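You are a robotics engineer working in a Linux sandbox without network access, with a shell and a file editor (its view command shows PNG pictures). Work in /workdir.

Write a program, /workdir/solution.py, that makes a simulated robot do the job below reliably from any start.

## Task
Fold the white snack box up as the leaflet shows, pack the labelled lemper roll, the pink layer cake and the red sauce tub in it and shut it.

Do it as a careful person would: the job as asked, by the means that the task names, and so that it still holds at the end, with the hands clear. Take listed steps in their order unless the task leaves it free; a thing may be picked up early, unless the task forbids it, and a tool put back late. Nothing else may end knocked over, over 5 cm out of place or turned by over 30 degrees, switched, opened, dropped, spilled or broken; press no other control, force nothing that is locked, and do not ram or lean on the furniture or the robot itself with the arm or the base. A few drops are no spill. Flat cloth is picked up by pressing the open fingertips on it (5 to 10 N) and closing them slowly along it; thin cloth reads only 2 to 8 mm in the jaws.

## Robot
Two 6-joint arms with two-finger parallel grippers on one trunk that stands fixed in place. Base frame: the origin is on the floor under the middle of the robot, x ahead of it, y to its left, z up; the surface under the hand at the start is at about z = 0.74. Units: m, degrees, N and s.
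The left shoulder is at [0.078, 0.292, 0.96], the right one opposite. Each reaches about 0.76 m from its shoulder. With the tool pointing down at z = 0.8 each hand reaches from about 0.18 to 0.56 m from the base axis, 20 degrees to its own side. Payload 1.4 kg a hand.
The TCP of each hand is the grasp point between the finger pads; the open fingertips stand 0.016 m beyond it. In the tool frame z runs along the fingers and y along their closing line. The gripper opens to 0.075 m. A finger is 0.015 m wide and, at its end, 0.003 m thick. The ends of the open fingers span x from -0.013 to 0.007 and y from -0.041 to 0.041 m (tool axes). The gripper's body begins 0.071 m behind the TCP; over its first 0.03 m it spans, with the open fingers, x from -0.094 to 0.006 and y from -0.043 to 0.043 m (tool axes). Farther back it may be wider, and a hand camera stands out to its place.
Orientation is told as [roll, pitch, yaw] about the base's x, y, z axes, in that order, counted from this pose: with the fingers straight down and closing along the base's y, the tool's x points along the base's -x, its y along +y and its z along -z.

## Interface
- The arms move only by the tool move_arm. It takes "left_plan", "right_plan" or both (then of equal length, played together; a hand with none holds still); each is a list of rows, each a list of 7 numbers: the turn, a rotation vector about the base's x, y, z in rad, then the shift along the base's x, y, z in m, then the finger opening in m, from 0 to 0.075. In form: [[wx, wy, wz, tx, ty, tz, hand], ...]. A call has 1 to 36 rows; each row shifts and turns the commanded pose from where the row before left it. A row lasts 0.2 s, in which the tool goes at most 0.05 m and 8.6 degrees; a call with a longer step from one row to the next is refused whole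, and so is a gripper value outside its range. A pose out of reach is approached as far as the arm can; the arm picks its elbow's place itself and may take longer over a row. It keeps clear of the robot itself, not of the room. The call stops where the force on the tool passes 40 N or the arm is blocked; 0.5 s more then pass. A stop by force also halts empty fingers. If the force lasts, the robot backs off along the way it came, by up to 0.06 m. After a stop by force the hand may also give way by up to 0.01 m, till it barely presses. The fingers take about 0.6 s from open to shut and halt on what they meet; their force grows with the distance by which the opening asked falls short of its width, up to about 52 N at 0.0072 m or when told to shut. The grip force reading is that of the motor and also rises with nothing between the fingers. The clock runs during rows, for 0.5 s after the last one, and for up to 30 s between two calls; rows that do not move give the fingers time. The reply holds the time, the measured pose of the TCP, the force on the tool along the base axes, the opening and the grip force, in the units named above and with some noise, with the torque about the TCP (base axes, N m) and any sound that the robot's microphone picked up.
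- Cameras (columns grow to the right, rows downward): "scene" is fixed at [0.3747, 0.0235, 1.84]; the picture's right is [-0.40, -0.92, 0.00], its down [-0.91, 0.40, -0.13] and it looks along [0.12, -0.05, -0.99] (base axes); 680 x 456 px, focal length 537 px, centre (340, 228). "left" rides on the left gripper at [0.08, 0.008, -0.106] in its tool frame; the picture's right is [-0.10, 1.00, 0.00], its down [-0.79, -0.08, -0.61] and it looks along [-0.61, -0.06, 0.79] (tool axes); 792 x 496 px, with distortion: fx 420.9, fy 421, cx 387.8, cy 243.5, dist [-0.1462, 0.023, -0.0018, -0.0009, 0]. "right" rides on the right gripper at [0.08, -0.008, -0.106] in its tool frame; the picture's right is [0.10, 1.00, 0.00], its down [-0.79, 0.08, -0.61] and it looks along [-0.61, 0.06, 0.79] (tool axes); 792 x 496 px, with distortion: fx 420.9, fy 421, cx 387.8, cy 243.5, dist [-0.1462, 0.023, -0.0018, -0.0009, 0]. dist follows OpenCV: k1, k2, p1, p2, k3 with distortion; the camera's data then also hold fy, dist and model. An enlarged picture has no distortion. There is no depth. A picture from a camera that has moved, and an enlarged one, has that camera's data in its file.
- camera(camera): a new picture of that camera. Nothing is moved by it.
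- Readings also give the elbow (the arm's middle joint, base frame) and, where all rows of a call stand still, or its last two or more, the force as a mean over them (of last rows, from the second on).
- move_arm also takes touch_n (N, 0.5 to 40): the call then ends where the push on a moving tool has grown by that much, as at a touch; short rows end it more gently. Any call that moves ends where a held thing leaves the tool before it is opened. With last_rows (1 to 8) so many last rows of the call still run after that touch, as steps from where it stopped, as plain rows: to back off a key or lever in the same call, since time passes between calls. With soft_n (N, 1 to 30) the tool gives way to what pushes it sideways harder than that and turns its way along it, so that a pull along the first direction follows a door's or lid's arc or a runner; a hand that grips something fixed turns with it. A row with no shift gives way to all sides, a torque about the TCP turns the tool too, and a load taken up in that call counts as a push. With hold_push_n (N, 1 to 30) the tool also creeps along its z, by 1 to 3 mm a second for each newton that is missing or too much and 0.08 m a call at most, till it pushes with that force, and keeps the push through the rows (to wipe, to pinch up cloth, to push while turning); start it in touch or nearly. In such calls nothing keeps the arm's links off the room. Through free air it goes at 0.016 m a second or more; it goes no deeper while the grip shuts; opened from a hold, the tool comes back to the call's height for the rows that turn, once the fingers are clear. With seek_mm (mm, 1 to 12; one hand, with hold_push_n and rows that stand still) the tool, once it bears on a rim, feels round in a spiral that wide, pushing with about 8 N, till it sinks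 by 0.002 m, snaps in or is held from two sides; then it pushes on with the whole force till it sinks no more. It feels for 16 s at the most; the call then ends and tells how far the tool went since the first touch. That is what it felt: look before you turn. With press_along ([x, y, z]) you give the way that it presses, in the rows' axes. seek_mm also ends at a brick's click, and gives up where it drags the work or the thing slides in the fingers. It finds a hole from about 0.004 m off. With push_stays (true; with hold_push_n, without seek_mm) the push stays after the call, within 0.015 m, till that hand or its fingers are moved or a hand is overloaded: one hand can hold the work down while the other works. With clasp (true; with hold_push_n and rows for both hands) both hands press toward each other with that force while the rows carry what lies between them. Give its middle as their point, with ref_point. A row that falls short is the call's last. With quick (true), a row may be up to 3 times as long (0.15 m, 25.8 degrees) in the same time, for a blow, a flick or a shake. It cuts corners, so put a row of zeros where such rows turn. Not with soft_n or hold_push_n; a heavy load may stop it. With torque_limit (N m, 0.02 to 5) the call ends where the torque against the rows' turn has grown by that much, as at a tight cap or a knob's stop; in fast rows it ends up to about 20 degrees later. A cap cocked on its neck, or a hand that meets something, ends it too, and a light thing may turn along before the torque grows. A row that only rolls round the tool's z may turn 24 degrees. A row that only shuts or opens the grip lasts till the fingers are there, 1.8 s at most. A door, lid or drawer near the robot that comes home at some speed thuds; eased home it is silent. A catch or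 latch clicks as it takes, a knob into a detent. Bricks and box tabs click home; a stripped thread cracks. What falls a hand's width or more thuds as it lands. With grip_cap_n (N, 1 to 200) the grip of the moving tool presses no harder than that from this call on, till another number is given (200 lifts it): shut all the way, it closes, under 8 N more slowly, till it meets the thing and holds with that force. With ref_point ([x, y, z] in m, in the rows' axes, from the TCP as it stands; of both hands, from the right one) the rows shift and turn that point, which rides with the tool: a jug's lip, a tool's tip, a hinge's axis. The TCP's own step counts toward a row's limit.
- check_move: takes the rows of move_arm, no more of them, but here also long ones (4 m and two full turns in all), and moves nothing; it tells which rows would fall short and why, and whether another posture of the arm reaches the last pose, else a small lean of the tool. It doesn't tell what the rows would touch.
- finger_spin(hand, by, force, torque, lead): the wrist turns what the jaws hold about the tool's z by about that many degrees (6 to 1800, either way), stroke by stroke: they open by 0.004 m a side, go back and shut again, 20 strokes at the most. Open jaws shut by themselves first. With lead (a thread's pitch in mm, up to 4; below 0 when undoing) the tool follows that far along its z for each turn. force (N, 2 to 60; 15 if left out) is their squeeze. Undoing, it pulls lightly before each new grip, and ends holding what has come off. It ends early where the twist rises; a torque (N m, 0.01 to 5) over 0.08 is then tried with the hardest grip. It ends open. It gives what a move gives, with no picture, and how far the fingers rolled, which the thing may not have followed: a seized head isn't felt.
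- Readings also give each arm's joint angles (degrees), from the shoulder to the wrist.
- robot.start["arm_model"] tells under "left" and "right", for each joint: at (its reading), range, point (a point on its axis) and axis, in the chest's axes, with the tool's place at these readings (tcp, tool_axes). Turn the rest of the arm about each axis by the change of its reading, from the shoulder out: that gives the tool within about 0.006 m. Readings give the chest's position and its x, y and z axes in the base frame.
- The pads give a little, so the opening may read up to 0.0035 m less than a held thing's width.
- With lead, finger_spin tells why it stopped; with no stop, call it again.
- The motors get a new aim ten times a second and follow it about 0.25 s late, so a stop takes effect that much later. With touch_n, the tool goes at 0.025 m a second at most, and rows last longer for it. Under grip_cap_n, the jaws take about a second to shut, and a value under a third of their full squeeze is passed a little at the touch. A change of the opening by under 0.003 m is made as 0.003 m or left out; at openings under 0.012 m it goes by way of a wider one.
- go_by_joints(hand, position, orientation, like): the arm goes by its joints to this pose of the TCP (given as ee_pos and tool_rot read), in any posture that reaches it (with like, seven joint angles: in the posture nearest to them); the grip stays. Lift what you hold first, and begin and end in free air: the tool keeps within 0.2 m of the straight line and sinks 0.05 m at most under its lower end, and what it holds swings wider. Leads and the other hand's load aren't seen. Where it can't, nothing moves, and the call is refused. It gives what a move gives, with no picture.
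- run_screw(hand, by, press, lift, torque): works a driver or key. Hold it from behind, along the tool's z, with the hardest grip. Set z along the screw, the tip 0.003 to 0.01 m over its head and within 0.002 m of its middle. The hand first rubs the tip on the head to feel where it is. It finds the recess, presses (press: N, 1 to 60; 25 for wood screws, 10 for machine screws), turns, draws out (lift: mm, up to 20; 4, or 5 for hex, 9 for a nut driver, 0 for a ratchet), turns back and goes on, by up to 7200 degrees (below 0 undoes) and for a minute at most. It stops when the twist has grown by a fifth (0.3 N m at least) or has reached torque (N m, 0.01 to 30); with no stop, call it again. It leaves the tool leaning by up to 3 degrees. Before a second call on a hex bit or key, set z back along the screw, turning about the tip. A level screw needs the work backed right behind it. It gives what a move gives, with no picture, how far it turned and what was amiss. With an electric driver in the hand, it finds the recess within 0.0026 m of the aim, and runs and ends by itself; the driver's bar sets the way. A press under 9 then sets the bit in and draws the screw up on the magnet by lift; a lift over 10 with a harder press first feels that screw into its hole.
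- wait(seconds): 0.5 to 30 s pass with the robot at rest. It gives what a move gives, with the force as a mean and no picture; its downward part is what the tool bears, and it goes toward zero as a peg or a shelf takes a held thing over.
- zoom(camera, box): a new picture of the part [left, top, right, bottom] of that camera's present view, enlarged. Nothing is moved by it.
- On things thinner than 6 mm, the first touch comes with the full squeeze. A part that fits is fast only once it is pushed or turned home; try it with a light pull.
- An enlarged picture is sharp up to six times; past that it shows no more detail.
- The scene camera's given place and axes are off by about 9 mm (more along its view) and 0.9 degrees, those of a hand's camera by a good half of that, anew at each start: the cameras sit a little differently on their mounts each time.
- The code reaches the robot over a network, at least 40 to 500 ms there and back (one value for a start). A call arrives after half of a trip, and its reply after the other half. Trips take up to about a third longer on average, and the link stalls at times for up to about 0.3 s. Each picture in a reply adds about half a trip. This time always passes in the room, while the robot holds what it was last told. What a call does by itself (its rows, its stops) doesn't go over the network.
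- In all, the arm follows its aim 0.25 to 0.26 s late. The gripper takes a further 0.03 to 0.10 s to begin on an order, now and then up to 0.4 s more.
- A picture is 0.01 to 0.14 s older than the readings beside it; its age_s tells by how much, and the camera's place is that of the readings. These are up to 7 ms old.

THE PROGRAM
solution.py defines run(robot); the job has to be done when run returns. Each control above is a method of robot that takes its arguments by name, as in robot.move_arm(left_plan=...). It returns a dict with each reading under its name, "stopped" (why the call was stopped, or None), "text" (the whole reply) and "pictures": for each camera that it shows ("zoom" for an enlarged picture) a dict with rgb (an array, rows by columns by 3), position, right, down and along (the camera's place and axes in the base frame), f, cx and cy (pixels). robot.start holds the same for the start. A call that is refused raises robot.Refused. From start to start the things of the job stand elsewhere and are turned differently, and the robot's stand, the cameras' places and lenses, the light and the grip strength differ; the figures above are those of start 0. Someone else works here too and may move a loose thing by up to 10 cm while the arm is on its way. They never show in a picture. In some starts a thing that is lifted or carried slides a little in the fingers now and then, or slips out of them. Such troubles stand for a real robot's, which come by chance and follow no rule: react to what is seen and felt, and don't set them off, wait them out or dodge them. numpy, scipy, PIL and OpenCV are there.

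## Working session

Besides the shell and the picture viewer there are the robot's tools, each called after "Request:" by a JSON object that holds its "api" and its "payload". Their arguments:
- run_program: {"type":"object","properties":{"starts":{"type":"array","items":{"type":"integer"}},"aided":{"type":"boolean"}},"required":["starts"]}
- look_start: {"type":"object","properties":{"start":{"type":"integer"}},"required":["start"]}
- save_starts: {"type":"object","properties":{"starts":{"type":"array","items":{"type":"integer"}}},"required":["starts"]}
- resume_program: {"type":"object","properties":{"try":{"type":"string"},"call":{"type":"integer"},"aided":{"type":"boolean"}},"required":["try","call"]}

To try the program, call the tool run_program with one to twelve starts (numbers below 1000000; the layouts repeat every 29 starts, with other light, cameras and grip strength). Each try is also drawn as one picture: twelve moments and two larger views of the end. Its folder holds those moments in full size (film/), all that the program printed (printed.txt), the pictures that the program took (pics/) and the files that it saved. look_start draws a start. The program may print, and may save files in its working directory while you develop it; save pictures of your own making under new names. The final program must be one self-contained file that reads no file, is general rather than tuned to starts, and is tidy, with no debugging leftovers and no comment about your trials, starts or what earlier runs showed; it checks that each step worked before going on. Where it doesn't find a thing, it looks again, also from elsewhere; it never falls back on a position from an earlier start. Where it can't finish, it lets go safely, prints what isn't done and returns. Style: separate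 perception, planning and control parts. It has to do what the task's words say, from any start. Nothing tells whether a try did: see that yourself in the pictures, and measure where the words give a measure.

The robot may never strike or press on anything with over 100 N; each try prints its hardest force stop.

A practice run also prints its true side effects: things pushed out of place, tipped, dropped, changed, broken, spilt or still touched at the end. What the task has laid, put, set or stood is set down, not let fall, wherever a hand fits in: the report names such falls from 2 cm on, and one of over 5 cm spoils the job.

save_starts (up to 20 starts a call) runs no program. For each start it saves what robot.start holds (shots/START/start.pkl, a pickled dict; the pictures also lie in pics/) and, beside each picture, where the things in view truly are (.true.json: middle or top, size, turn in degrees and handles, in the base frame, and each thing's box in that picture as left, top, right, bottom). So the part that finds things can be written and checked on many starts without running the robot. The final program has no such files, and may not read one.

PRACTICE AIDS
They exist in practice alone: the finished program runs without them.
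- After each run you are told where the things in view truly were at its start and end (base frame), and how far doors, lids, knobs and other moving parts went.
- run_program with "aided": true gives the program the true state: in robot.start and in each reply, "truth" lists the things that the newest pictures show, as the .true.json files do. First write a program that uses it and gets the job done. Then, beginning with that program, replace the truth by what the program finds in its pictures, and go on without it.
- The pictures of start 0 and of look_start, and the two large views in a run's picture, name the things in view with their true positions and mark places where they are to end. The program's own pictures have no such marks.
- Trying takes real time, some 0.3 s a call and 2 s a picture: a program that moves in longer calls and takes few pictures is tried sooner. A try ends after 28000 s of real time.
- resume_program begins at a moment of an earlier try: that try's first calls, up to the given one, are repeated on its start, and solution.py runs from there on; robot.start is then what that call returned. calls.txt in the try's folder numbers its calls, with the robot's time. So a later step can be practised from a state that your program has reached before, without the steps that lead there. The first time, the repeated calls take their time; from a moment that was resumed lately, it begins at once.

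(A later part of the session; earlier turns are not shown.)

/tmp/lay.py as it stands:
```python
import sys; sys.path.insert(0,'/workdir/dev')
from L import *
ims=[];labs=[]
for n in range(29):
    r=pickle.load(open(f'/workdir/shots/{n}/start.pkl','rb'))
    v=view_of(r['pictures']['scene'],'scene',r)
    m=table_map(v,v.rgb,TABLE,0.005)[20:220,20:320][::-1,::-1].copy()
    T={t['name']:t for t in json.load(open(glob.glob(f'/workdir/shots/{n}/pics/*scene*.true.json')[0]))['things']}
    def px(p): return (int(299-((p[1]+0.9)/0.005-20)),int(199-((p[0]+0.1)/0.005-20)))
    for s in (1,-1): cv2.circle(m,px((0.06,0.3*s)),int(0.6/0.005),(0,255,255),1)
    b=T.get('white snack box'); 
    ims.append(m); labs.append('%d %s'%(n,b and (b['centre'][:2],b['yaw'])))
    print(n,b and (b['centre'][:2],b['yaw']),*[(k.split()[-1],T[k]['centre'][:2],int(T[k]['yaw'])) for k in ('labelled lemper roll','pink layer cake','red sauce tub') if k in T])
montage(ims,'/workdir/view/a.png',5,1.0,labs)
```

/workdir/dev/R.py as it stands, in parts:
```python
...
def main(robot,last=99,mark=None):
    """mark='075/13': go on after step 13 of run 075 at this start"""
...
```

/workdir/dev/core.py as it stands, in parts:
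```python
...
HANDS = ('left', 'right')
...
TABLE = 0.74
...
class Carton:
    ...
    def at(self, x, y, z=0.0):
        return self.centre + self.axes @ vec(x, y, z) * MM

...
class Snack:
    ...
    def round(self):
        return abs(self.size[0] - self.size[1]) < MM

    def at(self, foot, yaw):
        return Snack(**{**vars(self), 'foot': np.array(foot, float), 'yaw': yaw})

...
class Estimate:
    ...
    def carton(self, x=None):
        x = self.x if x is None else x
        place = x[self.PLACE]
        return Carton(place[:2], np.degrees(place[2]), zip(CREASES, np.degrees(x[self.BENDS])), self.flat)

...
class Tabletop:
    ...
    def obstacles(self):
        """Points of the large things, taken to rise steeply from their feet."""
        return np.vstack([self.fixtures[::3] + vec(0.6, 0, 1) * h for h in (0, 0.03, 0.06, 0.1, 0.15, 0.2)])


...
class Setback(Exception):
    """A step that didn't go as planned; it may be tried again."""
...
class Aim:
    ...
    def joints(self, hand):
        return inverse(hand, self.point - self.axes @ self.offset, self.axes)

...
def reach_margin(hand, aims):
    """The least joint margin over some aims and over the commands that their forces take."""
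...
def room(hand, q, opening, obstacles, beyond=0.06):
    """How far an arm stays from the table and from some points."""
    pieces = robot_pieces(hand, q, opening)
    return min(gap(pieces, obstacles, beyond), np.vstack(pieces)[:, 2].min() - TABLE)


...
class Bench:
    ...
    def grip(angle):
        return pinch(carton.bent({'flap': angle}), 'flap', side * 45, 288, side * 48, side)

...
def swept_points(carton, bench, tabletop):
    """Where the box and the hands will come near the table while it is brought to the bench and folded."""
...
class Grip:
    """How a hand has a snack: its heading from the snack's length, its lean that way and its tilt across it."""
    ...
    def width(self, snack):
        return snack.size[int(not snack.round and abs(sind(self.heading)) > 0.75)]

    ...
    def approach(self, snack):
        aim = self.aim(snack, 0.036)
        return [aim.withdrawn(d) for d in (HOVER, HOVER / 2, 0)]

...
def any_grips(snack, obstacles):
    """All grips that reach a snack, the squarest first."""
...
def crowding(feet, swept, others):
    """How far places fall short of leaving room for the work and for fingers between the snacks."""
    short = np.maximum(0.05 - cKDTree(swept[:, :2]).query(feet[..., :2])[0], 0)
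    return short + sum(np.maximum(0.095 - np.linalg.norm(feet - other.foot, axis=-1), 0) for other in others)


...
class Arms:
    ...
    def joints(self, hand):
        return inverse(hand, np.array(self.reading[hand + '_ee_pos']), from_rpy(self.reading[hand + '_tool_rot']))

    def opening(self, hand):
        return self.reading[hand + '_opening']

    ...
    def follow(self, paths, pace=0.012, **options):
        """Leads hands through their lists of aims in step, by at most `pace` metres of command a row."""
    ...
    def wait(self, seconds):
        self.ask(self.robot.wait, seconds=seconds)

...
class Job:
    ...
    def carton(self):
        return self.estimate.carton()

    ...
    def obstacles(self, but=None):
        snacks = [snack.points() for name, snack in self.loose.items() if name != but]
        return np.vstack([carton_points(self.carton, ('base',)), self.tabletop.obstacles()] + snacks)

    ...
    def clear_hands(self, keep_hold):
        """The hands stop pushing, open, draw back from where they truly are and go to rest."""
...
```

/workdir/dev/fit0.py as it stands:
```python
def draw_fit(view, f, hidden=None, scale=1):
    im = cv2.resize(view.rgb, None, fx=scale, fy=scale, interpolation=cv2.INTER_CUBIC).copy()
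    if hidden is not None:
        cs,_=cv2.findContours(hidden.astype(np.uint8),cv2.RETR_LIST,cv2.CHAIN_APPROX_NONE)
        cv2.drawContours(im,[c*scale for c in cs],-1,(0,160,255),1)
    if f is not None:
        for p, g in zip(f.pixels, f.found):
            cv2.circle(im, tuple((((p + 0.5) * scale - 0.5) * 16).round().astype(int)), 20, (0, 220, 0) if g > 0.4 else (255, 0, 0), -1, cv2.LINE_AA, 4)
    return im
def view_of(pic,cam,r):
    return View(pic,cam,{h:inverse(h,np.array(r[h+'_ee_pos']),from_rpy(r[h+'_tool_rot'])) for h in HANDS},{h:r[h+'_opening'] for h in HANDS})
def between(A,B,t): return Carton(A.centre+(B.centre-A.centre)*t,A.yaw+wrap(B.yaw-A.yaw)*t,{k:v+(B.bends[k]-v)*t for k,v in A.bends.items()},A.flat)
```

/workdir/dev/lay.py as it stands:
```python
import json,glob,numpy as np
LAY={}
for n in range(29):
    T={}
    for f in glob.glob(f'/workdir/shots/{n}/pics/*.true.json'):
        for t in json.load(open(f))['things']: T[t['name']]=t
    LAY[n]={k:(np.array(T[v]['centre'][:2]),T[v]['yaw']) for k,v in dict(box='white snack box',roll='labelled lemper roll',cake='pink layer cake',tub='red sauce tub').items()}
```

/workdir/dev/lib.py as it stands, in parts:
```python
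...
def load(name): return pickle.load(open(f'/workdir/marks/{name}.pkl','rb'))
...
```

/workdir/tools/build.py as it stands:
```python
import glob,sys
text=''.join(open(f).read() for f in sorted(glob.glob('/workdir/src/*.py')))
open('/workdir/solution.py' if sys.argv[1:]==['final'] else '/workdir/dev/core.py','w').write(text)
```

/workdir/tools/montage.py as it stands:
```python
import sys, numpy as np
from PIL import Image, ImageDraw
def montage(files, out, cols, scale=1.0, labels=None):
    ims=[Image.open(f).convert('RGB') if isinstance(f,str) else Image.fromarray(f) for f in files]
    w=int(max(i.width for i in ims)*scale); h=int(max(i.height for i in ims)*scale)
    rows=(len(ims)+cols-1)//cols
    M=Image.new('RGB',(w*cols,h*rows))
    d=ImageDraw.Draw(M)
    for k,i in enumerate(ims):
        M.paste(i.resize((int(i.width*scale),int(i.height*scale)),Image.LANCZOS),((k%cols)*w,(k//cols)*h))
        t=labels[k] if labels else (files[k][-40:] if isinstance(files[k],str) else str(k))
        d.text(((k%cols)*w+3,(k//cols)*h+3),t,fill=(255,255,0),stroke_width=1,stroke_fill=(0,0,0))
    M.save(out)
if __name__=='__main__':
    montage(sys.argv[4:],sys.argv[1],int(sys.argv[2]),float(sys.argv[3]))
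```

Request:
{"api": "resume_program", "payload": {"try": "runs/077_start52", "call": 213, "aided": true}}

```text
start 52: the program ran to its end; ended at 530 s after 17 calls; force stops 0; side effects: none; picture: runs/080_start52/film.png
truly, at the start (base frame, m): white snack box middle [0.436, -0.026, 0.741], turned -89.0 degrees; labelled lemper roll middle [0.455, 0.276, 0.757], turned 97.0 degrees; white snack box inside top [0.44, -0.026, 0.743], turned -89.0 degrees; pink layer cake middle [0.618, 0.223, 0.751], turned -148.0 degrees; red sauce tub middle [0.487, -0.347, 0.753], turned -147.0 degrees; white snack box left inner wall middle [0.432, 0.177, 0.741], turned to 0.0 degrees (shut 90.0, open 0.0); white snack box left wall top middle [0.433, 0.141, 0.741], turned to 0.0 degrees (shut 90.0, open 0.0); white snack box left front ear middle [0.341, 0.095, 0.741], turned to -0.0 degrees (shut 90.0, open 0.0); white snack box left outer wall middle [0.434, 0.105, 0.741], turned to 0.0 degrees (shut 90.0, open 0.0); white snack box right front ear middle [0.346, -0.15, 0.741], turned to -0.0 degrees (shut 90.0, open 0.0); white snack box left back ear middle [0.526, 0.099, 0.741], turned to 0.0 degrees (shut 90.0, open 0.0); white snack box front wall middle [0.342, -0.027, 0.741], turned to 0.0 degrees (shut 90.0, open 0.0); white snack box right outer wall middle [0.439, -0.157, 0.741], turned to 0.0 degrees (shut 90.0, open 0.0); white snack box right wall top middle [0.439, -0.192, 0.741], turned to 0.0 degrees (shut 90.0, open 0.0); white snack box right inner wall middle [0.44, -0.228, 0.741], turned to 0.0 degrees (shut 90.0, open 0.0); white snack box left lid wing middle [0.621, 0.089, 0.741], turned to 0.0 degrees (shut 90.0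, open 0.0)
truly, at the end (base frame, m): white snack box middle [0.437, -0.008, 0.741], turned -94.0 degrees; labelled lemper roll middle [0.437, 0.043, 0.76], turned 90.0 degrees; white snack box inside top [0.441, -0.008, 0.743], turned -94.0 degrees; pink layer cake middle [0.565, 0.444, 0.751], turned -75.0 degrees; red sauce tub middle [0.488, -0.415, 0.753], turned 108.0 degrees; white snack box right lid wing middle [0.492, -0.123, 0.867], turned to 1.2 degrees (shut 90.0, open 0.0); white snack box right wall top middle [0.431, -0.103, 0.807], turned to 88.8 degrees (shut 90.0, open 0.0); white snack box right front ear middle [0.396, -0.1, 0.773], turned to 89.5 degrees (shut 90.0, open 0.0); white snack box right outer wall middle [0.431, -0.106, 0.774], turned to 89.6 degrees (shut 90.0, open 0.0); white snack box right inner wall middle [0.431, -0.099, 0.775], turned to 90.5 degrees (shut 90.0, open 0.0); white snack box left wall top middle [0.443, 0.087, 0.807], turned to 89.6 degrees (shut 90.0, open 0.0); white snack box left lid wing middle [0.507, 0.099, 0.867], turned to 1.4 degrees (shut 90.0, open 0.0); white snack box left outer wall middle [0.443, 0.091, 0.774], turned to 89.6 degrees (shut 90.0, open 0.0); white snack box left inner wall middle [0.443, 0.084, 0.775], turned to 89.7 degrees (shut 90.0, open 0.0); white snack box left back ear middle [0.477, 0.085, 0.773], turned to 89.5 degrees (shut 90.0, open 0.0); white snack box front wall middle [0.375, -0.004, 0.774], turned to 89.3 degrees (shut 90.0, open 0.0)
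truly, parts that move: white snack box left inner wall turns from 90 (shut) to 0 (open) degrees: 0 at the start, 0 to 89.7 on the way, 89.7 at the end; white snack box left wall top turns from 90 (shut) to 0 (open) degrees: 0 at the start, 0 to 89.6 on the way, 89.6 at the end; white snack box left front ear turns from 90 (shut) to 0 (open) degrees: -0 at the start, -0 to -0 on the way, -0 at the end; white snack box left outer wall turns from 90 (shut) to 0 (open) degrees: 0 at the start, 0 to 89.6 on the way, 89.6 at the end; white snack box right front ear turns from 90 (shut) to 0 (open) degrees: -0 at the start, -0 to 89.5 on the way, 89.5 at the end; white snack box left back ear turns from 90 (shut) to 0 (open) degrees: 0 at the start, 0 to 89.5 on the way, 89.5 at the end; white snack box front wall turns from 90 (shut) to 0 (open) degrees: 0 at the start, 0 to 89.3 on the way, 89.3 at the end; white snack box right outer wall turns from 90 (shut) to 0 (open) degrees: 0 at the start, 0 to 89.6 on the way, 89.6 at the end
ok | setbacks 0 | lid=-0.1? flap=1.3?
```

```bash
cd /workdir; grep -v "^\[" runs/080_start52/log.txt | cut -c1-130
```

```text
== 11 pack the lemper roll
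#215 snacks [0.75] roll at [563 348] err(8,-4,2) z0 tilt0 cake at [565 444] err(10,-3,-0) z0 tilt0  tub at [ 488 -415] err(5,1,0) 
#217 seen 0.83 open [75.0, 74.5]
#219 seen 0.85 roll at [563 348] err(8,-3,-2) z0 tilt0 open [75.0, 74.5]
   5/5 t511.7 o30.8 g4.3 [563. 347. 758.] 96.0 5 [0.038, 0.06, 0.034] [11.   1.3 -1.4]
#222 gripped roll at [563 347] err(8,0,-0) z1 tilt5 open [30.8, 74.5]
   20/20 t516.6 o30.8 g4.4 [418. 161. 768.] 90.0 6 [0.038, 0.06, 0.034] [10.8  1.4 -0.4]
   1/1 t523.1 o30.8 g4.3 [438.  41. 761.] 90.0 6 [0.038, 0.06, 0.034] [10.9  0.5 -0.4]
#226 set down roll at [438  41] err(133,306,6) z4 tilt6 open [30.8, 74.5]
#229 snacks [0.55] roll at [437  43] err(8,-2,0) z3 tilt0 open [75.0, 74.5]
MARK 11 call 229 t=529
END ok | front=89.3 back=89.2? flap=1.3? fe+=89.5 be+=89.5? o+=89.6 r+=88.8 i+=90.5 w+=1.2 fe-=89.5? be-=89.5 o-=89.6 r-=89.6 i-=8
```

```bash
cd /workdir; cat > solution.py <<'EOF'
import sys,os; sys.path.insert(0,'/workdir/dev')
from R import *
def run(robot):
    def check_grip(s,snack,grip):
        h=grip.hand; w=grip.width(snack); A=s.arms
        print(snack.name,'cap: o%.1f g%.1f'%(A.opening(h)*1e3,A.reading[h+'_grip_force']))
        for d in (-4,2,3,4,5,6,7,8,4,9,4,11,4):
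            A.follow({h:[grip.aim(snack,0.006)]*3}); A.follow({h:[grip.aim(snack,-d*MM)]*7},grip_cap_n=10)
            g=[]
            for _ in range(3): A.wait(0.5); g.append(A.reading[h+'_grip_force'])
            print('  ask %.1f o%.1f'%(w*1e3-d,A.opening(h)*1e3),g)
        raise Setback('x')
    Job.check_grip=check_grip
    def persist(s,step,*a):
        try: step(*a)
        except Setback: s.clear_hands(False)
    Job.persist=persist
    main(robot,13,'077/10')
EOF
```

```text
(no output)
```

Request:
{"api": "resume_program", "payload": {"try": "runs/077_start52", "call": 213, "aided": true}}

```text
start 52: the program ran to its end; ended at 887 s after 244 calls; force stops 0; side effects: sb roll broken; sb cake broken; picture: runs/081_start52/film.png
truly, at the start (base frame, m): white snack box middle [0.436, -0.026, 0.741], turned -89.0 degrees; labelled lemper roll middle [0.455, 0.276, 0.757], turned 97.0 degrees; white snack box inside top [0.44, -0.026, 0.743], turned -89.0 degrees; pink layer cake middle [0.618, 0.223, 0.751], turned -148.0 degrees; red sauce tub middle [0.487, -0.347, 0.753], turned -147.0 degrees; white snack box left inner wall middle [0.432, 0.177, 0.741], turned to 0.0 degrees (shut 90.0, open 0.0); white snack box left wall top middle [0.433, 0.141, 0.741], turned to 0.0 degrees (shut 90.0, open 0.0); white snack box left front ear middle [0.341, 0.095, 0.741], turned to -0.0 degrees (shut 90.0, open 0.0); white snack box left outer wall middle [0.434, 0.105, 0.741], turned to 0.0 degrees (shut 90.0, open 0.0); white snack box right front ear middle [0.346, -0.15, 0.741], turned to -0.0 degrees (shut 90.0, open 0.0); white snack box left back ear middle [0.526, 0.099, 0.741], turned to 0.0 degrees (shut 90.0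, open 0.0); white snack box front wall middle [0.342, -0.027, 0.741], turned to 0.0 degrees (shut 90.0, open 0.0); white snack box right outer wall middle [0.439, -0.157, 0.741], turned to 0.0 degrees (shut 90.0, open 0.0); white snack box right wall top middle [0.439, -0.192, 0.741], turned to 0.0 degrees (shut 90.0, open 0.0); white snack box right inner wall middle [0.44, -0.228, 0.741], turned to 0.0 degrees (shut 90.0, open 0.0); white snack box left lid wing middle [0.621, 0.089, 0.741], turned to 0.0 degrees (shut 90.0, open 0.0)
truly, at the end (base frame, m): white snack box middle [0.437, -0.008, 0.741], turned -94.0 degrees; labelled lemper roll middle [0.57, 0.349, 0.757], turned 96.0 degrees; white snack box inside top [0.441, -0.008, 0.743], turned -94.0 degrees; pink layer cake middle [0.567, 0.441, 0.751], turned -76.0 degrees; red sauce tub middle [0.489, -0.415, 0.753], turned 108.0 degrees; white snack box right lid wing middle [0.493, -0.123, 0.867], turned to 1.2 degrees (shut 90.0, open 0.0); white snack box right wall top middle [0.431, -0.103, 0.807], turned to 88.8 degrees (shut 90.0, open 0.0); white snack box right outer wall middle [0.431, -0.106, 0.774], turned to 89.6 degrees (shut 90.0, open 0.0); white snack box left wall top middle [0.443, 0.087, 0.807], turned to 89.6 degrees (shut 90.0, open 0.0); white snack box left lid wing middle [0.507, 0.099, 0.867], turned to 1.4 degrees (shut 90.0, open 0.0); white snack box left outer wall middle [0.443, 0.091, 0.774], turned to 89.6 degrees (shut 90.0, open 0.0); white snack box left inner wall middle [0.443, 0.084, 0.775], turned to 89.7 degrees (shut 90.0, open 0.0); white snack box left back ear middle [0.477, 0.085, 0.773], turned to 89.5 degrees (shut 90.0, open 0.0); white snack box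 front wall middle [0.375, -0.004, 0.774], turned to 89.2 degrees (shut 90.0, open 0.0)
truly, parts that move: white snack box left inner wall turns from 90 (shut) to 0 (open) degrees: 0 at the start, 0 to 89.7 on the way, 89.7 at the end; white snack box left wall top turns from 90 (shut) to 0 (open) degrees: 0 at the start, 0 to 89.6 on the way, 89.6 at the end; white snack box left front ear turns from 90 (shut) to 0 (open) degrees: -0 at the start, -0 to -0 on the way, -0 at the end; white snack box left outer wall turns from 90 (shut) to 0 (open) degrees: 0 at the start, 0 to 89.6 on the way, 89.6 at the end; white snack box right front ear turns from 90 (shut) to 0 (open) degrees: -0 at the start, -0 to 89.5 on the way, 89.5 at the end; white snack box left back ear turns from 90 (shut) to 0 (open) degrees: 0 at the start, 0 to 89.5 on the way, 89.5 at the end; white snack box front wall turns from 90 (shut) to 0 (open) degrees: 0 at the start, 0 to 89.2 on the way, 89.2 at the end; white snack box right outer wall turns from 90 (shut) to 0 (open) degrees: 0 at the start, 0 to 89.6 on the way, 89.6 at the end
ok | setbacks 0 | lid=-0.1? flap=1.3?
```

```bash
cd /workdir; grep  "cap\|ask\|NOTE" runs/081_start52/log.txt | cut -c1-130
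```

```text
lemper roll cap: o33.4 g3.3
  ask 42.0 o40.5 [0.0, 0.1, 0.1]
  ask 36.0 o35.7 [1.3, 1.6, 2.0]
  NOTE 234 stopped in row 3 (left hand): the held thing left the tool; the commanded pose is now the measured one
  ask 35.0 o34.5 [2.0, 2.2, 2.4]
  NOTE 240 stopped in row 2 (left hand): the held thing left the tool; the commanded pose is now the measured one
  ask 34.0 o33.8 [2.8, 2.8, 3.2]
  ask 33.0 o33.4 [3.1, 2.8, 2.8]
  NOTE 251 stopped in row 2 (left hand): the held thing left the tool; the commanded pose is now the measured one
  ask 32.0 o31.5 [4.3, 4.2, 4.5]
  ask 31.0 o31.3 [4.3, 4.7, 4.8]
  NOTE 262 stopped in row 5 (left hand): the held thing left the tool; the commanded pose is now the measured one
  ask 30.0 o29.0 [5.8, 5.2, 4.9]
  NOTE 268 stopped in row 5 (left hand): the held thing left the tool; the commanded pose is now the measured one
  ask 34.0 o34.0 [1.3, 1.5, 2.0]
  NOTE 274 stopped in row 5 (left hand): the held thing left the tool; the commanded pose is now the measured one
  ask 29.0 o27.8 [5.8, 6.1, 5.8]
  NOTE 280 stopped in row 3 (left hand): the held thing left the tool; the commanded pose is now the measured one
  ask 34.0 o34.0 [0.4, 0.3, 0.2]
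  NOTE 286 stopped in row 5 (left hand): the held thing left the tool; the commanded pose is now the measured one
  ask 27.0 o26.0 [6.0, 6.3, 7.4]
  ask 34.0 o35.7 [0.1, 0.1, 0.1]
layer cake cap: o28.5 g3.3
  ask 36.0 o35.4 [0.0, 0.1, 0.1]
  ask 30.0 o29.2 [2.2, 3.0, 2.8]
  NOTE 319 stopped in row 3 (left hand): the held thing left the tool; the commanded pose is now the measured one
  ask 29.0 o29.2 [2.7, 2.8, 2.1]
  NOTE 325 stopped in row 2 (left hand): the held thing left the tool; the commanded pose is now the measured one
  ask 28.0 o27.1 [5.9, 5.7, 6.0]
  ask 27.0 o27.4 [4.5, 5.1, 5.0]
  NOTE 336 stopped in row 4 (left hand): the held thing left the tool; the commanded pose is now the measured one
  ask 26.0 o25.5 [0.3, 0.4, 0.5]
  ask 25.0 o24.8 [0.6, 1.3, 0.4]
  ask 24.0 o23.2 [2.5, 2.5, 2.1]
  ask 28.0 o29.2 [0.1, 0.1, 0.0]
  NOTE 357 stopped in row 3 (left hand): the held thing left the tool; the commanded pose is now the measured one
  ask 23.0 o23.0 [3.1, 2.7, 2.7]
  ask 28.0 o28.1 [0.1, 0.0, 0.1]
  ask 21.0 o21.6 [5.9, 5.3, 5.2]
  ask 28.0 o27.6 [0.1, 0.0, 0.1]
sauce tub cap: o45.3 g8.1
  ask 51.0 o50.1 [0.0, 0.0, 0.1]
  ask 45.0 o45.3 [6.8, 6.9, 6.8]
  ask 44.0 o45.3 [8.3, 8.7, 8.7]
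  ask 43.0 o44.6 [11.8, 11.2, 11.2]
  ask 42.0 o45.1 [9.1, 8.9, 9.3]
  ask 41.0 o45.3 [7.0, 7.7, 7.2]
  ask 40.0 o45.3 [6.6, 6.3, 6.6]
  ask 39.0 o44.9 [11.0, 11.3, 10.8]
  ask 43.0 o45.1 [8.9, 8.6, 9.1]
  ask 38.0 o44.6 [11.8, 11.8, 11.4]
  ask 43.0 o45.1 [8.9, 9.8, 9.3]
  ask 36.0 o45.1 [8.7, 8.7, 8.9]
  ask 43.0 o45.5 [6.4, 6.4, 6.7]
```

```bash
cd /workdir; sed -n 8,22p runs/077_start32/log.txt | cut -c1-170; grep -n "seen" runs/077_start32/log.txt | cut -c1-60 | head -30; ls runs/077_start32/pics | sed -n 14,24p; cat dev/L.py | head -40; cat tools/plans.py
```

```text
#30 seen 0.82 roll at [460 319] err(-6,-6,1) z0 tilt0 open [75.0, 75.0]
#33 gripped roll at [461 321] err(-7,-8,-1) z0 tilt0 open [31.0, 75.0]
#35 set down roll at [370 319] err(84,-6,-61) z0 tilt1 open [31.0, 75.0]
#38 snacks [0.87] roll at [370 319] err(-6,-3,1) z0 tilt0 cake at [229 192] err(-9,-4,0) z0 tilt0 open [75.0, 75.0]
#40 seen 0.20 open [69.1, 75.0]
!! pick:1978 < move:2016 < move_aside:2042 < park:2035
#40 setback: the layer cake is not where it was l(-253,-166,78)F(0,-0,0)o69 box d(-9,11,1) | 
Trying again, for the layer cake is not where it was.
#43 snacks [0.87] cake at [229 192] err(-8,-5,-1) z0 tilt0 open [75.0, 75.0]
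#45 seen 0.03 open [68.0, 75.0]
!! pick:1978 < move:2016 < move_aside:2042 < park:2035
#45 setback: the layer cake is not where it was l(-253,-164,78)F(0,-0,0)o68 box d(-9,11,1) | 
Trying again, for the layer cake is not where it was.
#48 snacks [0.88] cake at [229 192] err(-9,-5,0) z0 tilt0 open [75.0, 75.0]
#50 seen 0.19 open [69.1, 75.0]
7:#28 seen 0.84 open [75.0, 75.0]
8:#30 seen 0.82 roll at [460 319] err(-6,-6,1) z0 tilt0 open
12:#40 seen 0.20 open [69.1, 75.0]
17:#45 seen 0.03 open [68.0, 75.0]
22:#50 seen 0.19 open [69.1, 75.0]
27:#55 seen 0.25 open [69.3, 75.0]
35:#63 seen 0.19 open [69.1, 75.0]
40:#68 seen 0.17 open [68.0, 75.0]
45:#73 seen 0.25 open [68.0, 75.0]
50:#78 seen 0.23 open [69.1, 75.0]
58:#86 seen 0.19 open [69.3, 75.0]
63:#91 seen 0.17 open [69.3, 75.0]
68:#96 seen 0.22 open [69.1, 75.0]
73:#101 seen 0.22 open [69.3, 75.0]
81:#109 seen 0.18 open [68.0, 75.0]
86:#114 seen 0.92 open [69.3, 75.0]
87:#116 seen 0.90 cake at [285 238] err(-6,-3,-2) z0 tilt0 o
168:#285 seen 0.86 open [75.0, 75.0]
169:#287 seen 0.87 roll at [370 319] err(-6,-7,-1) z0 tilt0 
177:#301 seen 0.74 open [69.1, 75.0]
178:#303 seen 0.71 cake at [353 415] err(-5,-7,-1) z0 tilt0 
186:#317 seen 0.91 open [74.8, 75.0]
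187:#319 seen 0.91  tub at [ 331 -390] err(-17,-13,0) z0 til
009_left.png
011_left.json
011_left.png
016_right.json
016_right.png
019_right.json
019_right.png
021_right.json
021_right.png
024_left.json
024_left.png
"""offline: everything in src plus helpers"""
import glob,json,pickle,sys,time,subprocess
from PIL import Image
subprocess.run([sys.executable,'/workdir/tools/build.py'])
from core import *
exec(open('/workdir/dev/fit0.py').read())
sys.path.insert(0,'/workdir/tools')
from montage import montage
np.set_printoptions(precision=3,suppress=True,linewidth=200)
def load_pic(f):
    p=json.load(open(f.replace('.png','.json'))); p['rgb']=np.array(Image.open(f).convert('RGB')); return p
def sketch(carton,aims,looks=((0,0,-1),(1,0,0),(0,1,0)),centre=None,scale=700,size=(440,400),extra=()):
    """orthographic views; looks are in the carton's frame"""
    ims=[]; c=carton.at(0,0,90) if centre is None else centre
    shapes=[(np.column_stack([PANELS[n].hull,np.full(len(PANELS[n].hull),1.5)])*MM@R.T+t,(235,225,180)) for n,(R,t) in carton.frames().items()]
    for h,a in aims.items():
        if a.joints(h) is not None: shapes+=[(p,(120,160,255) if h=='left' else (255,140,120)) for p in robot_pieces(h,a.joints(h),a.opening)]
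    shapes+=[(p,(100,220,100)) for p in extra]
    for d in looks:
        d=carton.axes@unit(d); r=carton.axes[:,0] if abs(d[2])>0.95 else unit(np.cross(d,Z)); dn=np.cross(d,r); im=np.full((size[1],size[0],3),255,np.uint8)
        for pts,col in sorted(shapes,key=lambda s:-(s[0].mean(0)@d)):
            hull=cv2.convexHull((np.column_stack([(pts-c)@r,(pts-c)@dn])*scale+np.array(size)/2).round().astype(np.int32))
            o=im.copy(); cv2.fillConvexPoly(o,hull,col); im=cv2.addWeighted(o,0.55,im,0.45,0); cv2.polylines(im,[hull],True,(40,40,40),1,cv2.LINE_AA)
        ims.append(im)
    return ims
def pcs(h,a,cmd=False):
    q=a.joints(h)
    if q is None: return None
    if cmd: q=q+a.torques(h,q)*(1/JOINT_STIFFNESS+JOINT_GIVE)
    return robot_pieces(h,q,a.opening)
def cgap(h,a,C,without=(),fingers=True):
    p=pcs(h,a)
    return -99 if p is None else gap(p if fingers else p[2:],carton_points(C,without))*1e3
def tgap(h,a):
    p=pcs(h,a)
    return -99 if p is None else (np.vstack(p[2:])[:,2].min()-TABLE)*1e3
def agap(l,r,cmd=False):
    a,b=pcs('left',l,cmd),pcs('right',r,cmd)
    return -99 if a is None or b is None else gap(a,piece_points(b),0.12)*1e3
def xmin(h,a,cmd=True):
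import sys; sys.path.insert(0,'/workdir/dev')
from L import *
from lay import LAY
ims=[]
def formed(C): 
    return C.bent({**{c:90 for c in CREASES if c not in('lid','flap',('wing',1),('wing',-1))},'front':88,'back':89})
for n in map(int,sys.argv[1:]) if sys.argv[1:] else range(29):
    r=pickle.load(open(f'/workdir/shots/{n}/start.pkl','rb')); E=Estimate(); t0=time.time()
    v=view_of(r['pictures']['scene'],'scene',r); hid=E.robot_cover(v); C0,sc=find_carton(v,hid,Carton((0.45,0),LAY[n]['box'][1]),[0]); C=Carton(*LAY[n]['box']); v.place=v.place+C.centre-C0.centre
    p=v.project(carton_points(C))[0]; p=p[v.inside(p)].round().astype(int); p=p[~hid[p[:,1],p[:,0]]]; white=np.median(v.rgb[p[:,1],p[:,0]],0)+4
    t=tint_masks(v,white); T=Tabletop(); T.add(v,t,hid)
    pts=cv2.findNonZero(cv2.morphologyEx(T.bare.astype(np.uint8),cv2.MORPH_OPEN,round_kernel(4))); x,y,w,h=cv2.boundingRect(pts); R=np.zeros_like(T.bare); R[y:y+h,x:x+w]=1; T.bare=T.bare|(R&~T.covered); T.conclude(C)
    S=[s.at((*LAY[n][k][0],TABLE),LAY[n][k][1]) for k,s in zip(('roll','cake','tub'),SNACKS)]
    side=1 if cosd(C.yaw)<0 else -1; B=Bench(side,T.overrun(Bench(side,0).flat)); sw=swept_points(C,B,T); out='side %d back %.0f'%(side,450-B.flat.centre[0]*1e3)
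    m=np.dstack([T.bare*90+(T.extent>0)*60,(T.extent>0)*100,T.covered*80]).astype(np.uint8); m[T.cells(sw)]=(200,200,120); m[T.cells(T.fixtures)]=255
    for i in range(3):
        others=S[:i]+S[i+1:]; obs=np.vstack([carton_points(C),T.obstacles()]+[o.points() for o in others]); m[T.cells(S[i].points())]=(255,0,0)
        if crowding(S[i].foot,sw,[])>0.008 or not next(packing_grips(S[i],obs),None):
            P=plan_parking(S[i],others,sw,T,obs)
            if P: g=P[0]; S[i]=P[1][-1]; out+=' | %d:%s h%d l%d t%d z%.0f crowd%.0f'%(i,g.hand[0],g.heading,g.lean,g.tilt,(P[1][1].foot[2]-TABLE)*1e3,crowding(S[i].foot,sw,others)*1e3); m[T.cells(S[i].points())]=(0,255,0)
            else: out+=' | %d:NONE'%i
    t1=time.time(); out+=' | slide'
    for k in range(5):
        W=plan_slide_way(C,C.towards(B.flat,1/FOLLOWS),T)
        try: A=plan_slide(W,T)
        except Setback: out+=' FAIL'; break
        out+=' %d/%d'%(len(A['left']),len(W)); C=C.towards(W[len(A['left'])-1],FOLLOWS)
        if len(A['left'])==len(W): break
    t2=time.time(); F=formed(WORK_PLACE); out+=' | pack'
    for i in range(3):
        obs=np.vstack([carton_points(F,('base',)),T.obstacles()]+[o.points() for o in S[i+1:]]); P=plan_packing(S[i],F,obs)
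        out+=' NONE' if not P else ' %s%d'%(P[0].hand[0],P[0].lean)+('' if P[1][2].foot[1]!=S[i].foot[1] else 'D')
        if P: S[i]=P[1][-1]
        elif sys.argv[1:]:
            print('  snack',i,S[i].foot,S[i].yaw,[(g.hand[0],round(g.heading),g.lean) for g,_ in packing_grips(S[i],obs)][:8])
            for g,(x,y,hd) in islice(packing_grips(S[i],obs),1):
                yaw=F.yaw+hd-g.heading; k=S[i]; b=k.at(F.at(-165*SIDE[g.hand],-25),yaw)
                st=[k,lifted(k,0.048),lifted(b,0.048),lifted(b,0.08),k.at(F.at(x,y-20,80),yaw),k.at(F.at(x,y-8,40),yaw),k.at(F.at(x,y,3),yaw)]
                for c,a in g.carry(st): print('    ',F.local(c.foot).round(),round(reach_margin(g.hand,[a])),round(xmin(g.hand,a)),round(1e3*room(g.hand,a.joints(g.hand),a.opening,obs)),round(1e3*gap([c.placed(c.body)],obs)),nearest(g.hand,a,F,('base',)))
            for sl in SLOTS[S[i].name][:1]:
                a=Grip('left',0,*sl[3:]).approach(S[i])[-1]; print('   tip height',(np.vstack(gripper_pieces(a.opening))@a.axes.T+a.point-a.axes@a.offset)[:,2].min()-TABLE)
    print(n,out,'%.0f/%.0f/%.0fs'%(t1-t0,t2-t1,time.time()-t2),flush=True); ims.append(m[::-1,::-1][30:230,30:400].copy())
montage(ims,'/workdir/view/a.png',5,0.75)
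```

```bash
cd /workdir; rm -f view/a.png; ls runs/077_start32/pics | grep -E "^0(40|45|38)"; python3 tools/montage.py view/a.png 2 0.7 runs/077_start32/pics/040_left.png runs/077_start32/pics/045_left.png runs/077_start53/map.png runs/077_start53/pics/000_scene.png 2>&1 | tail -1; ls runs/077_start53/pics | head -3
```

```text
FileNotFoundError: [Errno 2] No such file or directory: 'runs/077_start32/pics/040_left.png'
000_left.json
000_left.png
000_right.json
```

View /workdir/view/a.png

```text
The path /workdir/view/a.png does not exist. Please provide a valid path.
```

```bash
cd /workdir; ls runs/077_start32/pics/*.png | sed 's/.*\///' | tr '\n' ' ' | cut -c1-700; sed -n 36,46p runs/077_start32/calls.txt
```

```text
000_left.png 000_right.png 000_scene.png 002_scene.png 003_zoom.png 006_left.png 009_left.png 011_left.png 016_right.png 019_right.png 021_right.png 024_left.png 025_right.png 026_zoom.png 027_zoom.png 028_scene.png 029_zoom.png 030_zoom.png 032_left.png 034_left.png 044_zoom.png 047_left.png 051_zoom.png 053_left.png 057_zoom.png 060_left.png 063_zoom.png 066_left.png 069_scene.png 070_zoom.png 071_zoom.png 072_zoom.png 074_left.png 078_zoom.png 081_left.png 084_zoom.png 087_left.png 090_zoom.png 093_left.png 096_scene.png 097_zoom.png 098_zoom.png 099_zoom.png 101_left.png 105_zoom.png 107_left.png 111_zoom.png 113_left.png 117_zoom.png 119_left.png 123_scene.png 124_zoom.png 125_zoom.png 
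36 46.6 s move_arm
37 48.4 s move_arm
38 48.4 s zoom
39 51.6 s move_arm
40 51.6 s camera
41 54.0 s move_arm
42 56.8 s move_arm
43 56.9 s zoom
44 60.0 s move_arm
45 60.0 s camera
46 62.2 s move_arm
```

```bash
cd /workdir; rm -f view/a.png; python3 tools/montage.py view/a.png 2 0.7 runs/077_start32/pics/047_left.png runs/077_start32/pics/053_left.png runs/077_start53/map.png runs/077_start53/pics/000_scene.png 2>&1 | tail -1
```

```text
(no output)
```

View /workdir/view/a.png

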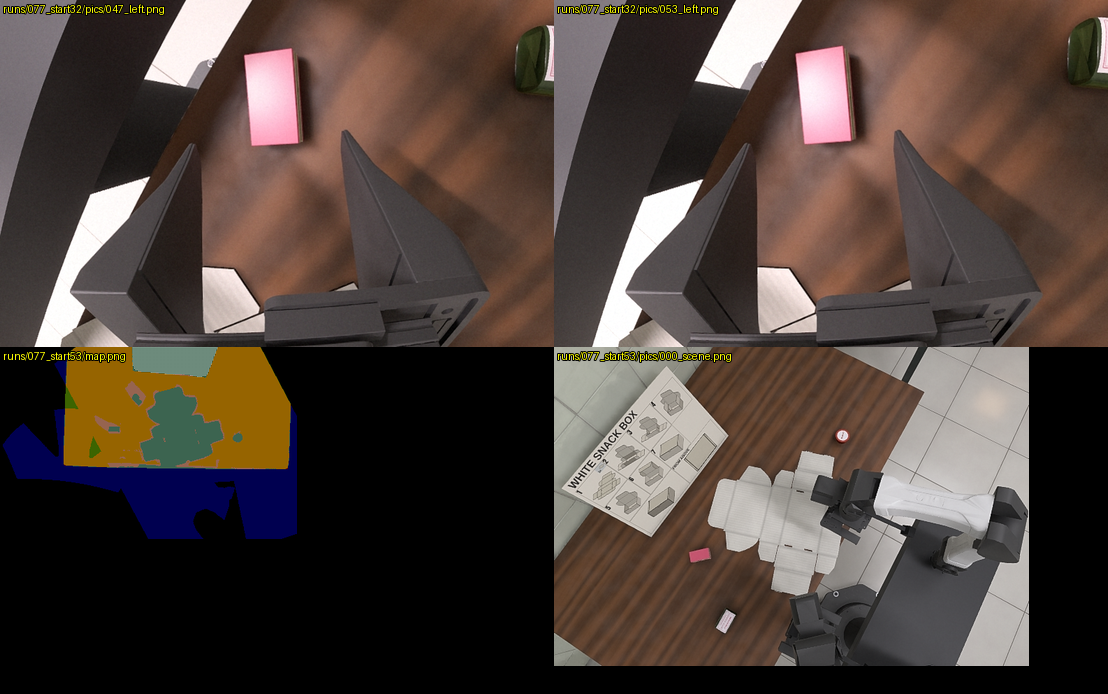

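```bash
cd /workdir; cat > /tmp/t.py <<'EOF'
import sys; sys.path.insert(0,'/workdir/dev')
from L import *
m=pickle.load(open('/workdir/runs/077_start53/0.pkl','rb')); J=m['J']; s=J.loose['layer cake']; print(s.foot,s.yaw,J.carton.centre,J.carton.yaw)
J.loose['lemper roll']=J.loose['lemper roll'].at((0.56,0.346,TABLE),95)
obs=J.obstacles(but='layer cake'); sw=swept_points(J.carton,J.bench,J.tabletop); print('crowd',crowding(s.foot,sw,[]))
G=list(any_grips(s,obs)); print([(g.hand[0],g.heading,g.lean,g.tilt) for g in G])
for h in HANDS:
  for hd in range(0,360,15):
    for lean in (38,46,55,62):
        g=Grip(h,hd,lean); ap=g.approach(s); r=reach_margin(h,ap)
        if r>0: print(h,hd,lean,round(r),[round(1e3*room(h,a.joints(h),a.opening,obs)) for a in ap])
EOF
python3 /tmp/t.py
```

```text
[0.691 0.012 0.74 ] 129.45 [ 0.457 -0.241  0.74 ] 285.8605142171999
crowd 0.04761264590411179
[]
left 90 55 5 [28, 10, -9]
left 90 62 24 [3, -12, -27]
left 105 55 22 [28, 10, -9]
left 105 62 35 [3, -12, -27]
left 120 55 24 [28, 10, -9]
left 120 62 36 [3, -12, -27]
left 135 55 16 [28, 10, -9]
left 135 62 30 [3, -12, -27]
left 150 62 11 [3, -12, -27]
right 135 62 0 [3, -12, -27]
right 150 55 5 [25, 10, -9]
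right 150 62 25 [3, -12, -27]
right 165 55 15 [19, 6, -9]
right 165 62 30 [2, -12, -27]
right 180 55 10 [20, 7, -9]
right 180 62 27 [2, -12, -27]
right 195 62 11 [2, -12, -27]
```

```bash
cd /workdir; sed -n '/== 14 /,/== 17/p' runs/077_start54/log.txt | cut -c1-210; grep -n "def joint_margin" -B3 -A8 src/a_math.py; grep -n "JOINT_RANGE\|JOINT_LIM" src/*.py | head; sed -n 1,165p src/b_model.py
```

```text
== 14 bend the tuck flap
[56s 0.44 w205]#255 looked box d(6,-4,-1) | lid=-1.5?
[57s 0.44 w207]#256 looked box d(6,-4,-1) | 
[58s 0.42 w198 REJECTED]!! confirm_box:1916 < take:1852 < take_box:2164 < hold_box:2185 < fold_flap:2269 < <lambda>:2356
#258 setback: the box is not where it was l(-94,-58,97)F(-0,-0,0)o29 box d(6,-4,-1) | 
Trying again, for the box is not where it was.
[59s 0.44 w206]#261 looked box d(6,-4,-1) | 
[60s 0.44 w205]#262 looked box d(6,-4,-1) | 
[61s 0.45 w197][62s 0.49 w173]#268 looked l(-92,-10,52)F(-1,-5,-6)o9 box d(6,-3,-1) | i-=92.9
#272 flap turned l(-90,-12,52)F(-1,-3,-7)o9 r(45,25,197)F(1,1,1)o2 box d(6,-3,-1) | back=88.0 lid=-2.1 flap=77.9
#273 flap pushed l(-92,-11,52)F(-1,-4,-7)o9 r(57,3,136)F(0,1,-2)o29 box d(6,-3,-1) | lid=-1.3
[63r 0.66 w110]#275 measured flap 82.4 true flap=61.1 l(-91,-11,52)F(-1,-3,-7)o9 r(88,-27,217)F(1,-2,1)o29 box d(7,-3,-1) | back=89.3 flap=61.1
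MARK 14 call 275 t=602
== 15 bend the right wing
[64s 0.58 w168]#276 looked l(-91,-9,52)F(-1,-3,-7)o9 r(89,-24,217)F(1,-2,1)o29 box d(7,-1,-1) | 
      est/true flap 82/61
#279 wing pushed l(-90,-13,51)F(-1,-1,-9)o9 r(62,53,117)F(-1,-1,0)o40 box d(8,-10,-4) | lid=6.9 w+=27.1
#280 wing squeezed l(-90,-13,51)F(-1,-1,-9)o9 r(57,64,114)F(-2,-0,-1)o0 box d(8,-10,-4) | lid=1.4 flap=60.5
[65r 0.19 w121 REJECTED]#282 measured w+ 25.0 true w+=27.1 l(-88,-14,51)F(-1,-0,-10)o9 r(139,23,143)F(1,0,1)o65 box d(11,-15,-6) | back=91.1
!! check_bend:1923 < fold_wing:2290 < <lambda>:2356
#282 setback: a panel has sprung back to 25 degrees l(-88,-14,51)F(-1,-0,-10)o9 r(139,23,143)F(1,0,1)o65 box d(11,-15,-6) | 
Trying again, for a panel has sprung back to 25 degrees.
[66s 0.45 w161]#285 looked l(-93,-5,51)F(-1,0,-10)o9 box d(5,1,-3) | 
      est/true flap 82/60
#287 wing pushed l(-97,-4,51)F(-0,-0,-10)o9 r(61,46,116)F(-1,1,0)o41 box d(1,9,2) | lid=-2.8 w+=127.3
#288 wing squeezed l(-97,-4,51)F(-0,-0,-10)o9 r(57,65,115)F(-2,-0,-1)o6 box d(-0,7,0) | lid=0.9 w+=172.0
[67r 0.26 w132 REJECTED]#290 measured w+ 106. true w+=93.2 l(-97,-4,51)F(-0,-0,-10)o9 r(138,24,144)F(1,-0,1)o63 box d(-0,7,0) | w+=93.2
MARK 15 call 290 t=650
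== 16 bend the left wing
[68s 0.59 w139]#295 looked l(-95,-53,97)F(-1,-5,4)o20 r(91,-25,55)F(0,2,-11)o9 box d(5,-2,-3) | i+=90.7 r-=86.5
      est/true w+ 106/93
#297 wing pushed l(-62,46,115)F(2,1,-0)o39 r(91,-24,55)F(0,1,-11)o9 box d(7,0,-4) | lid=-4.3 w-=136.4
#298 wing squeezed l(-56,64,114)F(2,0,-1)o7 r(92,-24,55)F(0,1,-11)o9 box d(7,-1,-3) | lid=-0.4 w-=172.0
[69l 0.53 w108]#300 measured w- 95.3 true w-=93.4 l(-139,21,143)F(-1,0,1)o64 r(92,-25,55)F(0,1,-11)o9 box d(8,-1,-3) | back=89.7 w-=93.4
MARK 16 call 300 t=686
== 17 shut the lid
149-               -s * np.arctan2(N[1, 0], N[0, 0]))
150-
151-
152:def joint_margin(q):
153-    """Degrees left to the nearest joint limit; below zero out of reach."""
154-    if q is None:
155-        return -99.0
156-    return np.degrees(min((q - JOINT_RANGE[:, 0]).min(), (JOINT_RANGE[:, 1] - q).min()))
src/a_math.py:99:JOINT_RANGE = np.radians([[-148, 173], [-88, 118], [22, 175], [-88, 88], [2, 178], [-118, 118]])
src/a_math.py:156:    return np.degrees(min((q - JOINT_RANGE[:, 0]).min(), (JOINT_RANGE[:, 1] - q).min()))


# ----------------------------------------------------------------------------
# The carton. Its frame: x to the right wall, y to the lid, z up from the table; lengths in mm.
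# ----------------------------------------------------------------------------
TABLE = 0.74
HALF_CARD = 1.5


class Panel:
    """One face of the blank: its crease (a point and the direction away from it) and its cut edges."""

    def __init__(self, parent, crease, away, *cuts):
        self.parent = parent
        self.crease = vec(*crease, HALF_CARD)
        self.away = vec(*away, 0)
        self.axis = np.cross(self.away, Z)
        self.cuts = [np.array(c, float) for c in cuts]
        corners = np.vstack(self.cuts).astype(np.float32)
        self.hull = cv2.convexHull(corners, clockwise=False)[:, 0].astype(float)

    def mirrored(self, sx, sy, parent):
        flip = vec(sx, sy)
        cuts = [(c * flip)[::int(sx * sy)] for c in self.cuts]
        return Panel(parent, self.crease[:2] * flip, self.away[:2] * flip, *cuts)


def arc(cx, cy, r, a0, a1, n):
    return [(cx + r * cosd(a), cy + r * sind(a)) for a in np.linspace(a0, a1, n)]


def carton_panels():
    """All panels, parents first. Cut edges run with the card on their left."""
    slots = [[(x - 2.6, y - 13.1), (x - 2.6, y + 13.1), (x + 2.6, y + 13.1), (x + 2.6, y - 13.1), (x - 2.6, y - 13.1)]
             for x in (-91.3, 91.3) for y in (-32.2, 32.2)]
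    corners = [[(98.2 * sx, 61.5 * sy)] for sx in (-1, 1) for sy in (-1, 1)]
    P = {'base': Panel(None, (0, 0), (0, 1), *slots, *corners)}
    P['front'] = Panel('base', (0, -61.5), (0, -1), [(-95, -126), (-11, -126)], arc(0, -126, 11, 180, 0, 7),
                       [(11, -126), (95, -126)], [(95, -61.5)], [(-95, -61.5)])
    P['back'] = Panel('base', (0, 61.5), (0, 1), [(95, 126.5), (87, 126.5)], [(-87, 126.5), (-95, 126.5)],
                      [(95, 61.5)], [(-95, 61.5)])
    P['lid'] = Panel('back', (0, 126.5), (0, 1), [(87, 126.5)], [(-87, 126.5)], [(87, 239.4), (87, 246), (82, 246)],
                     [(-82, 246), (-87, 246), (-87, 239.4)])
    P['flap'] = Panel('lid', (0, 246), (0, 1), [(82, 246)] + arc(60, 282.5, 22, 0, 90, 5)
                      + arc(-60, 282.5, 22, 90, 180, 5) + [(-82, 246)])
    ear = Panel(None, (95, 0), (1, 0), [(95, 64.8), (147.8, 64.8), (151.7, 68.8), (151.7, 108.3), (127, 122), (95, 124)])
    outer = Panel(None, (98.2, 0), (1, 0), [(98.2, -62.9), (163.3, -62.9), (163.3, -58.6)],
                  [(163.3, 58.6), (163.3, 62.9), (98.2, 62.9)])
    rim = Panel(None, (163.3, 0), (1, 0), [(163.3, -58.6), (170, -58.6)], [(170, 58.6), (163.3, 58.6)])
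    tab = [(232, 20.3), (235, 22.3), (235, 42.3), (232, 44.5)]
    inner = Panel(None, (170, 0), (1, 0), [(170, -58.6), (232, -55.7)] + [(x, -y) for x, y in tab[::-1]] + tab
                  + [(232, 55.7), (170, 58.6)])
    wing = Panel(None, (87, 0), (1, 0), [(87, 129.2), (95.3, 130.6), (104.7, 134.6), (114.3, 141.6), (124, 151.7),
                                         (133, 163.2), (142.3, 179.6), (142.3, 219.4), (87, 239.4)])
    for s in (1, -1):
        P['front ear', s] = ear.mirrored(s, -1, 'front')
        P['back ear', s] = ear.mirrored(s, 1, 'back')
        P['outer', s] = outer.mirrored(s, 1, 'base')
        P['rim', s] = rim.mirrored(s, 1, ('outer', s))
        P['inner', s] = inner.mirrored(s, 1, ('rim', s))
        P['wing', s] = wing.mirrored(s, 1, 'lid')
    return P


PANELS = carton_panels()
NAMES = list(PANELS)
CREASES = NAMES[1:]


def creases_above(name):
    return [] if name == 'base' else creases_above(PANELS[name].parent) + [name]


MOVED_BY = np.array([[c in creases_above(n) for c in CREASES] for n in NAMES], float)


class Carton:
    """Where the carton lies, how far each crease is bent (degrees) and which panel is flat on the table."""

    def __init__(self, centre, yaw, bends=None, flat='base'):
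        self.centre = vec(centre[0], centre[1], TABLE)
        self.yaw, self.flat = yaw, flat
        self.bends = dict.fromkeys(CREASES, 0.0) if bends is None else dict(bends)

    def bent(self, bends):
        return Carton(self.centre, self.yaw, {**self.bends, **bends}, self.flat)

    def lying_on(self, flat):
        return Carton(self.centre, self.yaw, self.bends, flat)

    def towards(self, other, share):
        bends = {c: v + share * (other.bends[c] - v) for c, v in self.bends.items()}
        return Carton(self.centre + share * (other.centre - self.centre), self.yaw + share * wrap(other.yaw - self.yaw),
                      bends, self.flat)

    def near(self, other, shift, twist):
        return np.linalg.norm(self.centre - other.centre) < shift and abs(wrap(self.yaw - other.yaw)) < twist

    @property
    def axes(self):
        return rot_z(np.radians(self.yaw))

    def at(self, x, y, z=0.0):
        return self.centre + self.axes @ vec(x, y, z) * MM

    def local(self, p):
        return (p - self.centre) @ self.axes / MM

    def frames(self):
        """For each panel (R, t): its point p of the flat blank (mm) is at R p MM + t."""
        F = {'base': (self.axes, self.centre)}
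        for name in CREASES:
            panel = PANELS[name]
            R, t = F[panel.parent]
            fold = turn(panel.axis, self.bends[name])
            F[name] = (R @ fold, t + R @ (panel.crease - fold @ panel.crease) * MM)
        tip, origin = self.axes @ F[self.flat][0].T, F[self.flat][1]
        return {name: (tip @ R, self.centre + tip @ (t - origin)) for name, (R, t) in F.items()}

    def on(self, name, x, y, z=HALF_CARD):
        R, t = self.frames()[name]
        return R @ vec(x, y, z) * MM + t

    def normal(self, name):
        """The direction in which a panel's inner face looks."""
        return self.frames()[name][0][:, 2]

    def pieces(self):
        """The corners of each panel."""
        return [prism(PANELS[name].hull, 0, 2 * HALF_CARD) * MM @ R.T + t for name, (R, t) in self.frames().items()]


def panel_samples(panel, spacing=9.0):
    rim = [a + (b - a) * t for a, b in zip(panel.hull, np.roll(panel.hull, -1, 0))
           for t in np.arange(0, 1, min(1, spacing / 2 / np.linalg.norm(b - a)))]
    low, high = panel.hull.min(0), panel.hull.max(0)
    grid = [(x, y) for x in np.arange(low[0], high[0], 2 * spacing) for y in np.arange(low[1], high[1], 2 * spacing)
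            if cv2.pointPolygonTest(panel.hull.astype(np.float32), (x, y), False) > 0]
    flat = np.array(rim + grid)
    return np.column_stack([flat, np.full(len(flat), HALF_CARD)]) * MM


PANEL_SAMPLES = {name: panel_samples(panel) for name, panel in PANELS.items()}


def carton_points(carton, without=()):
    return np.vstack([PANEL_SAMPLES[n] @ R.T + t for n, (R, t) in carton.frames().items() if n not in without])


# ----------------------------------------------------------------------------
# The snacks. A snack's frame has x across it, y along it and z up from its foot; lengths in mm.
# ----------------------------------------------------------------------------
def prism(outline, *levels):
    return np.array([(x, y, z) for z in levels for x, y in outline], float)


def oblong(width, length):
    return [(sx * width / 2, sy * length / 2) for sx in (-1, 1) for sy in (-1, 1)]


def disc(diameter):
    return arc(0, 0, diameter / 2, 0, 337.5, 16)


class Snack:
```

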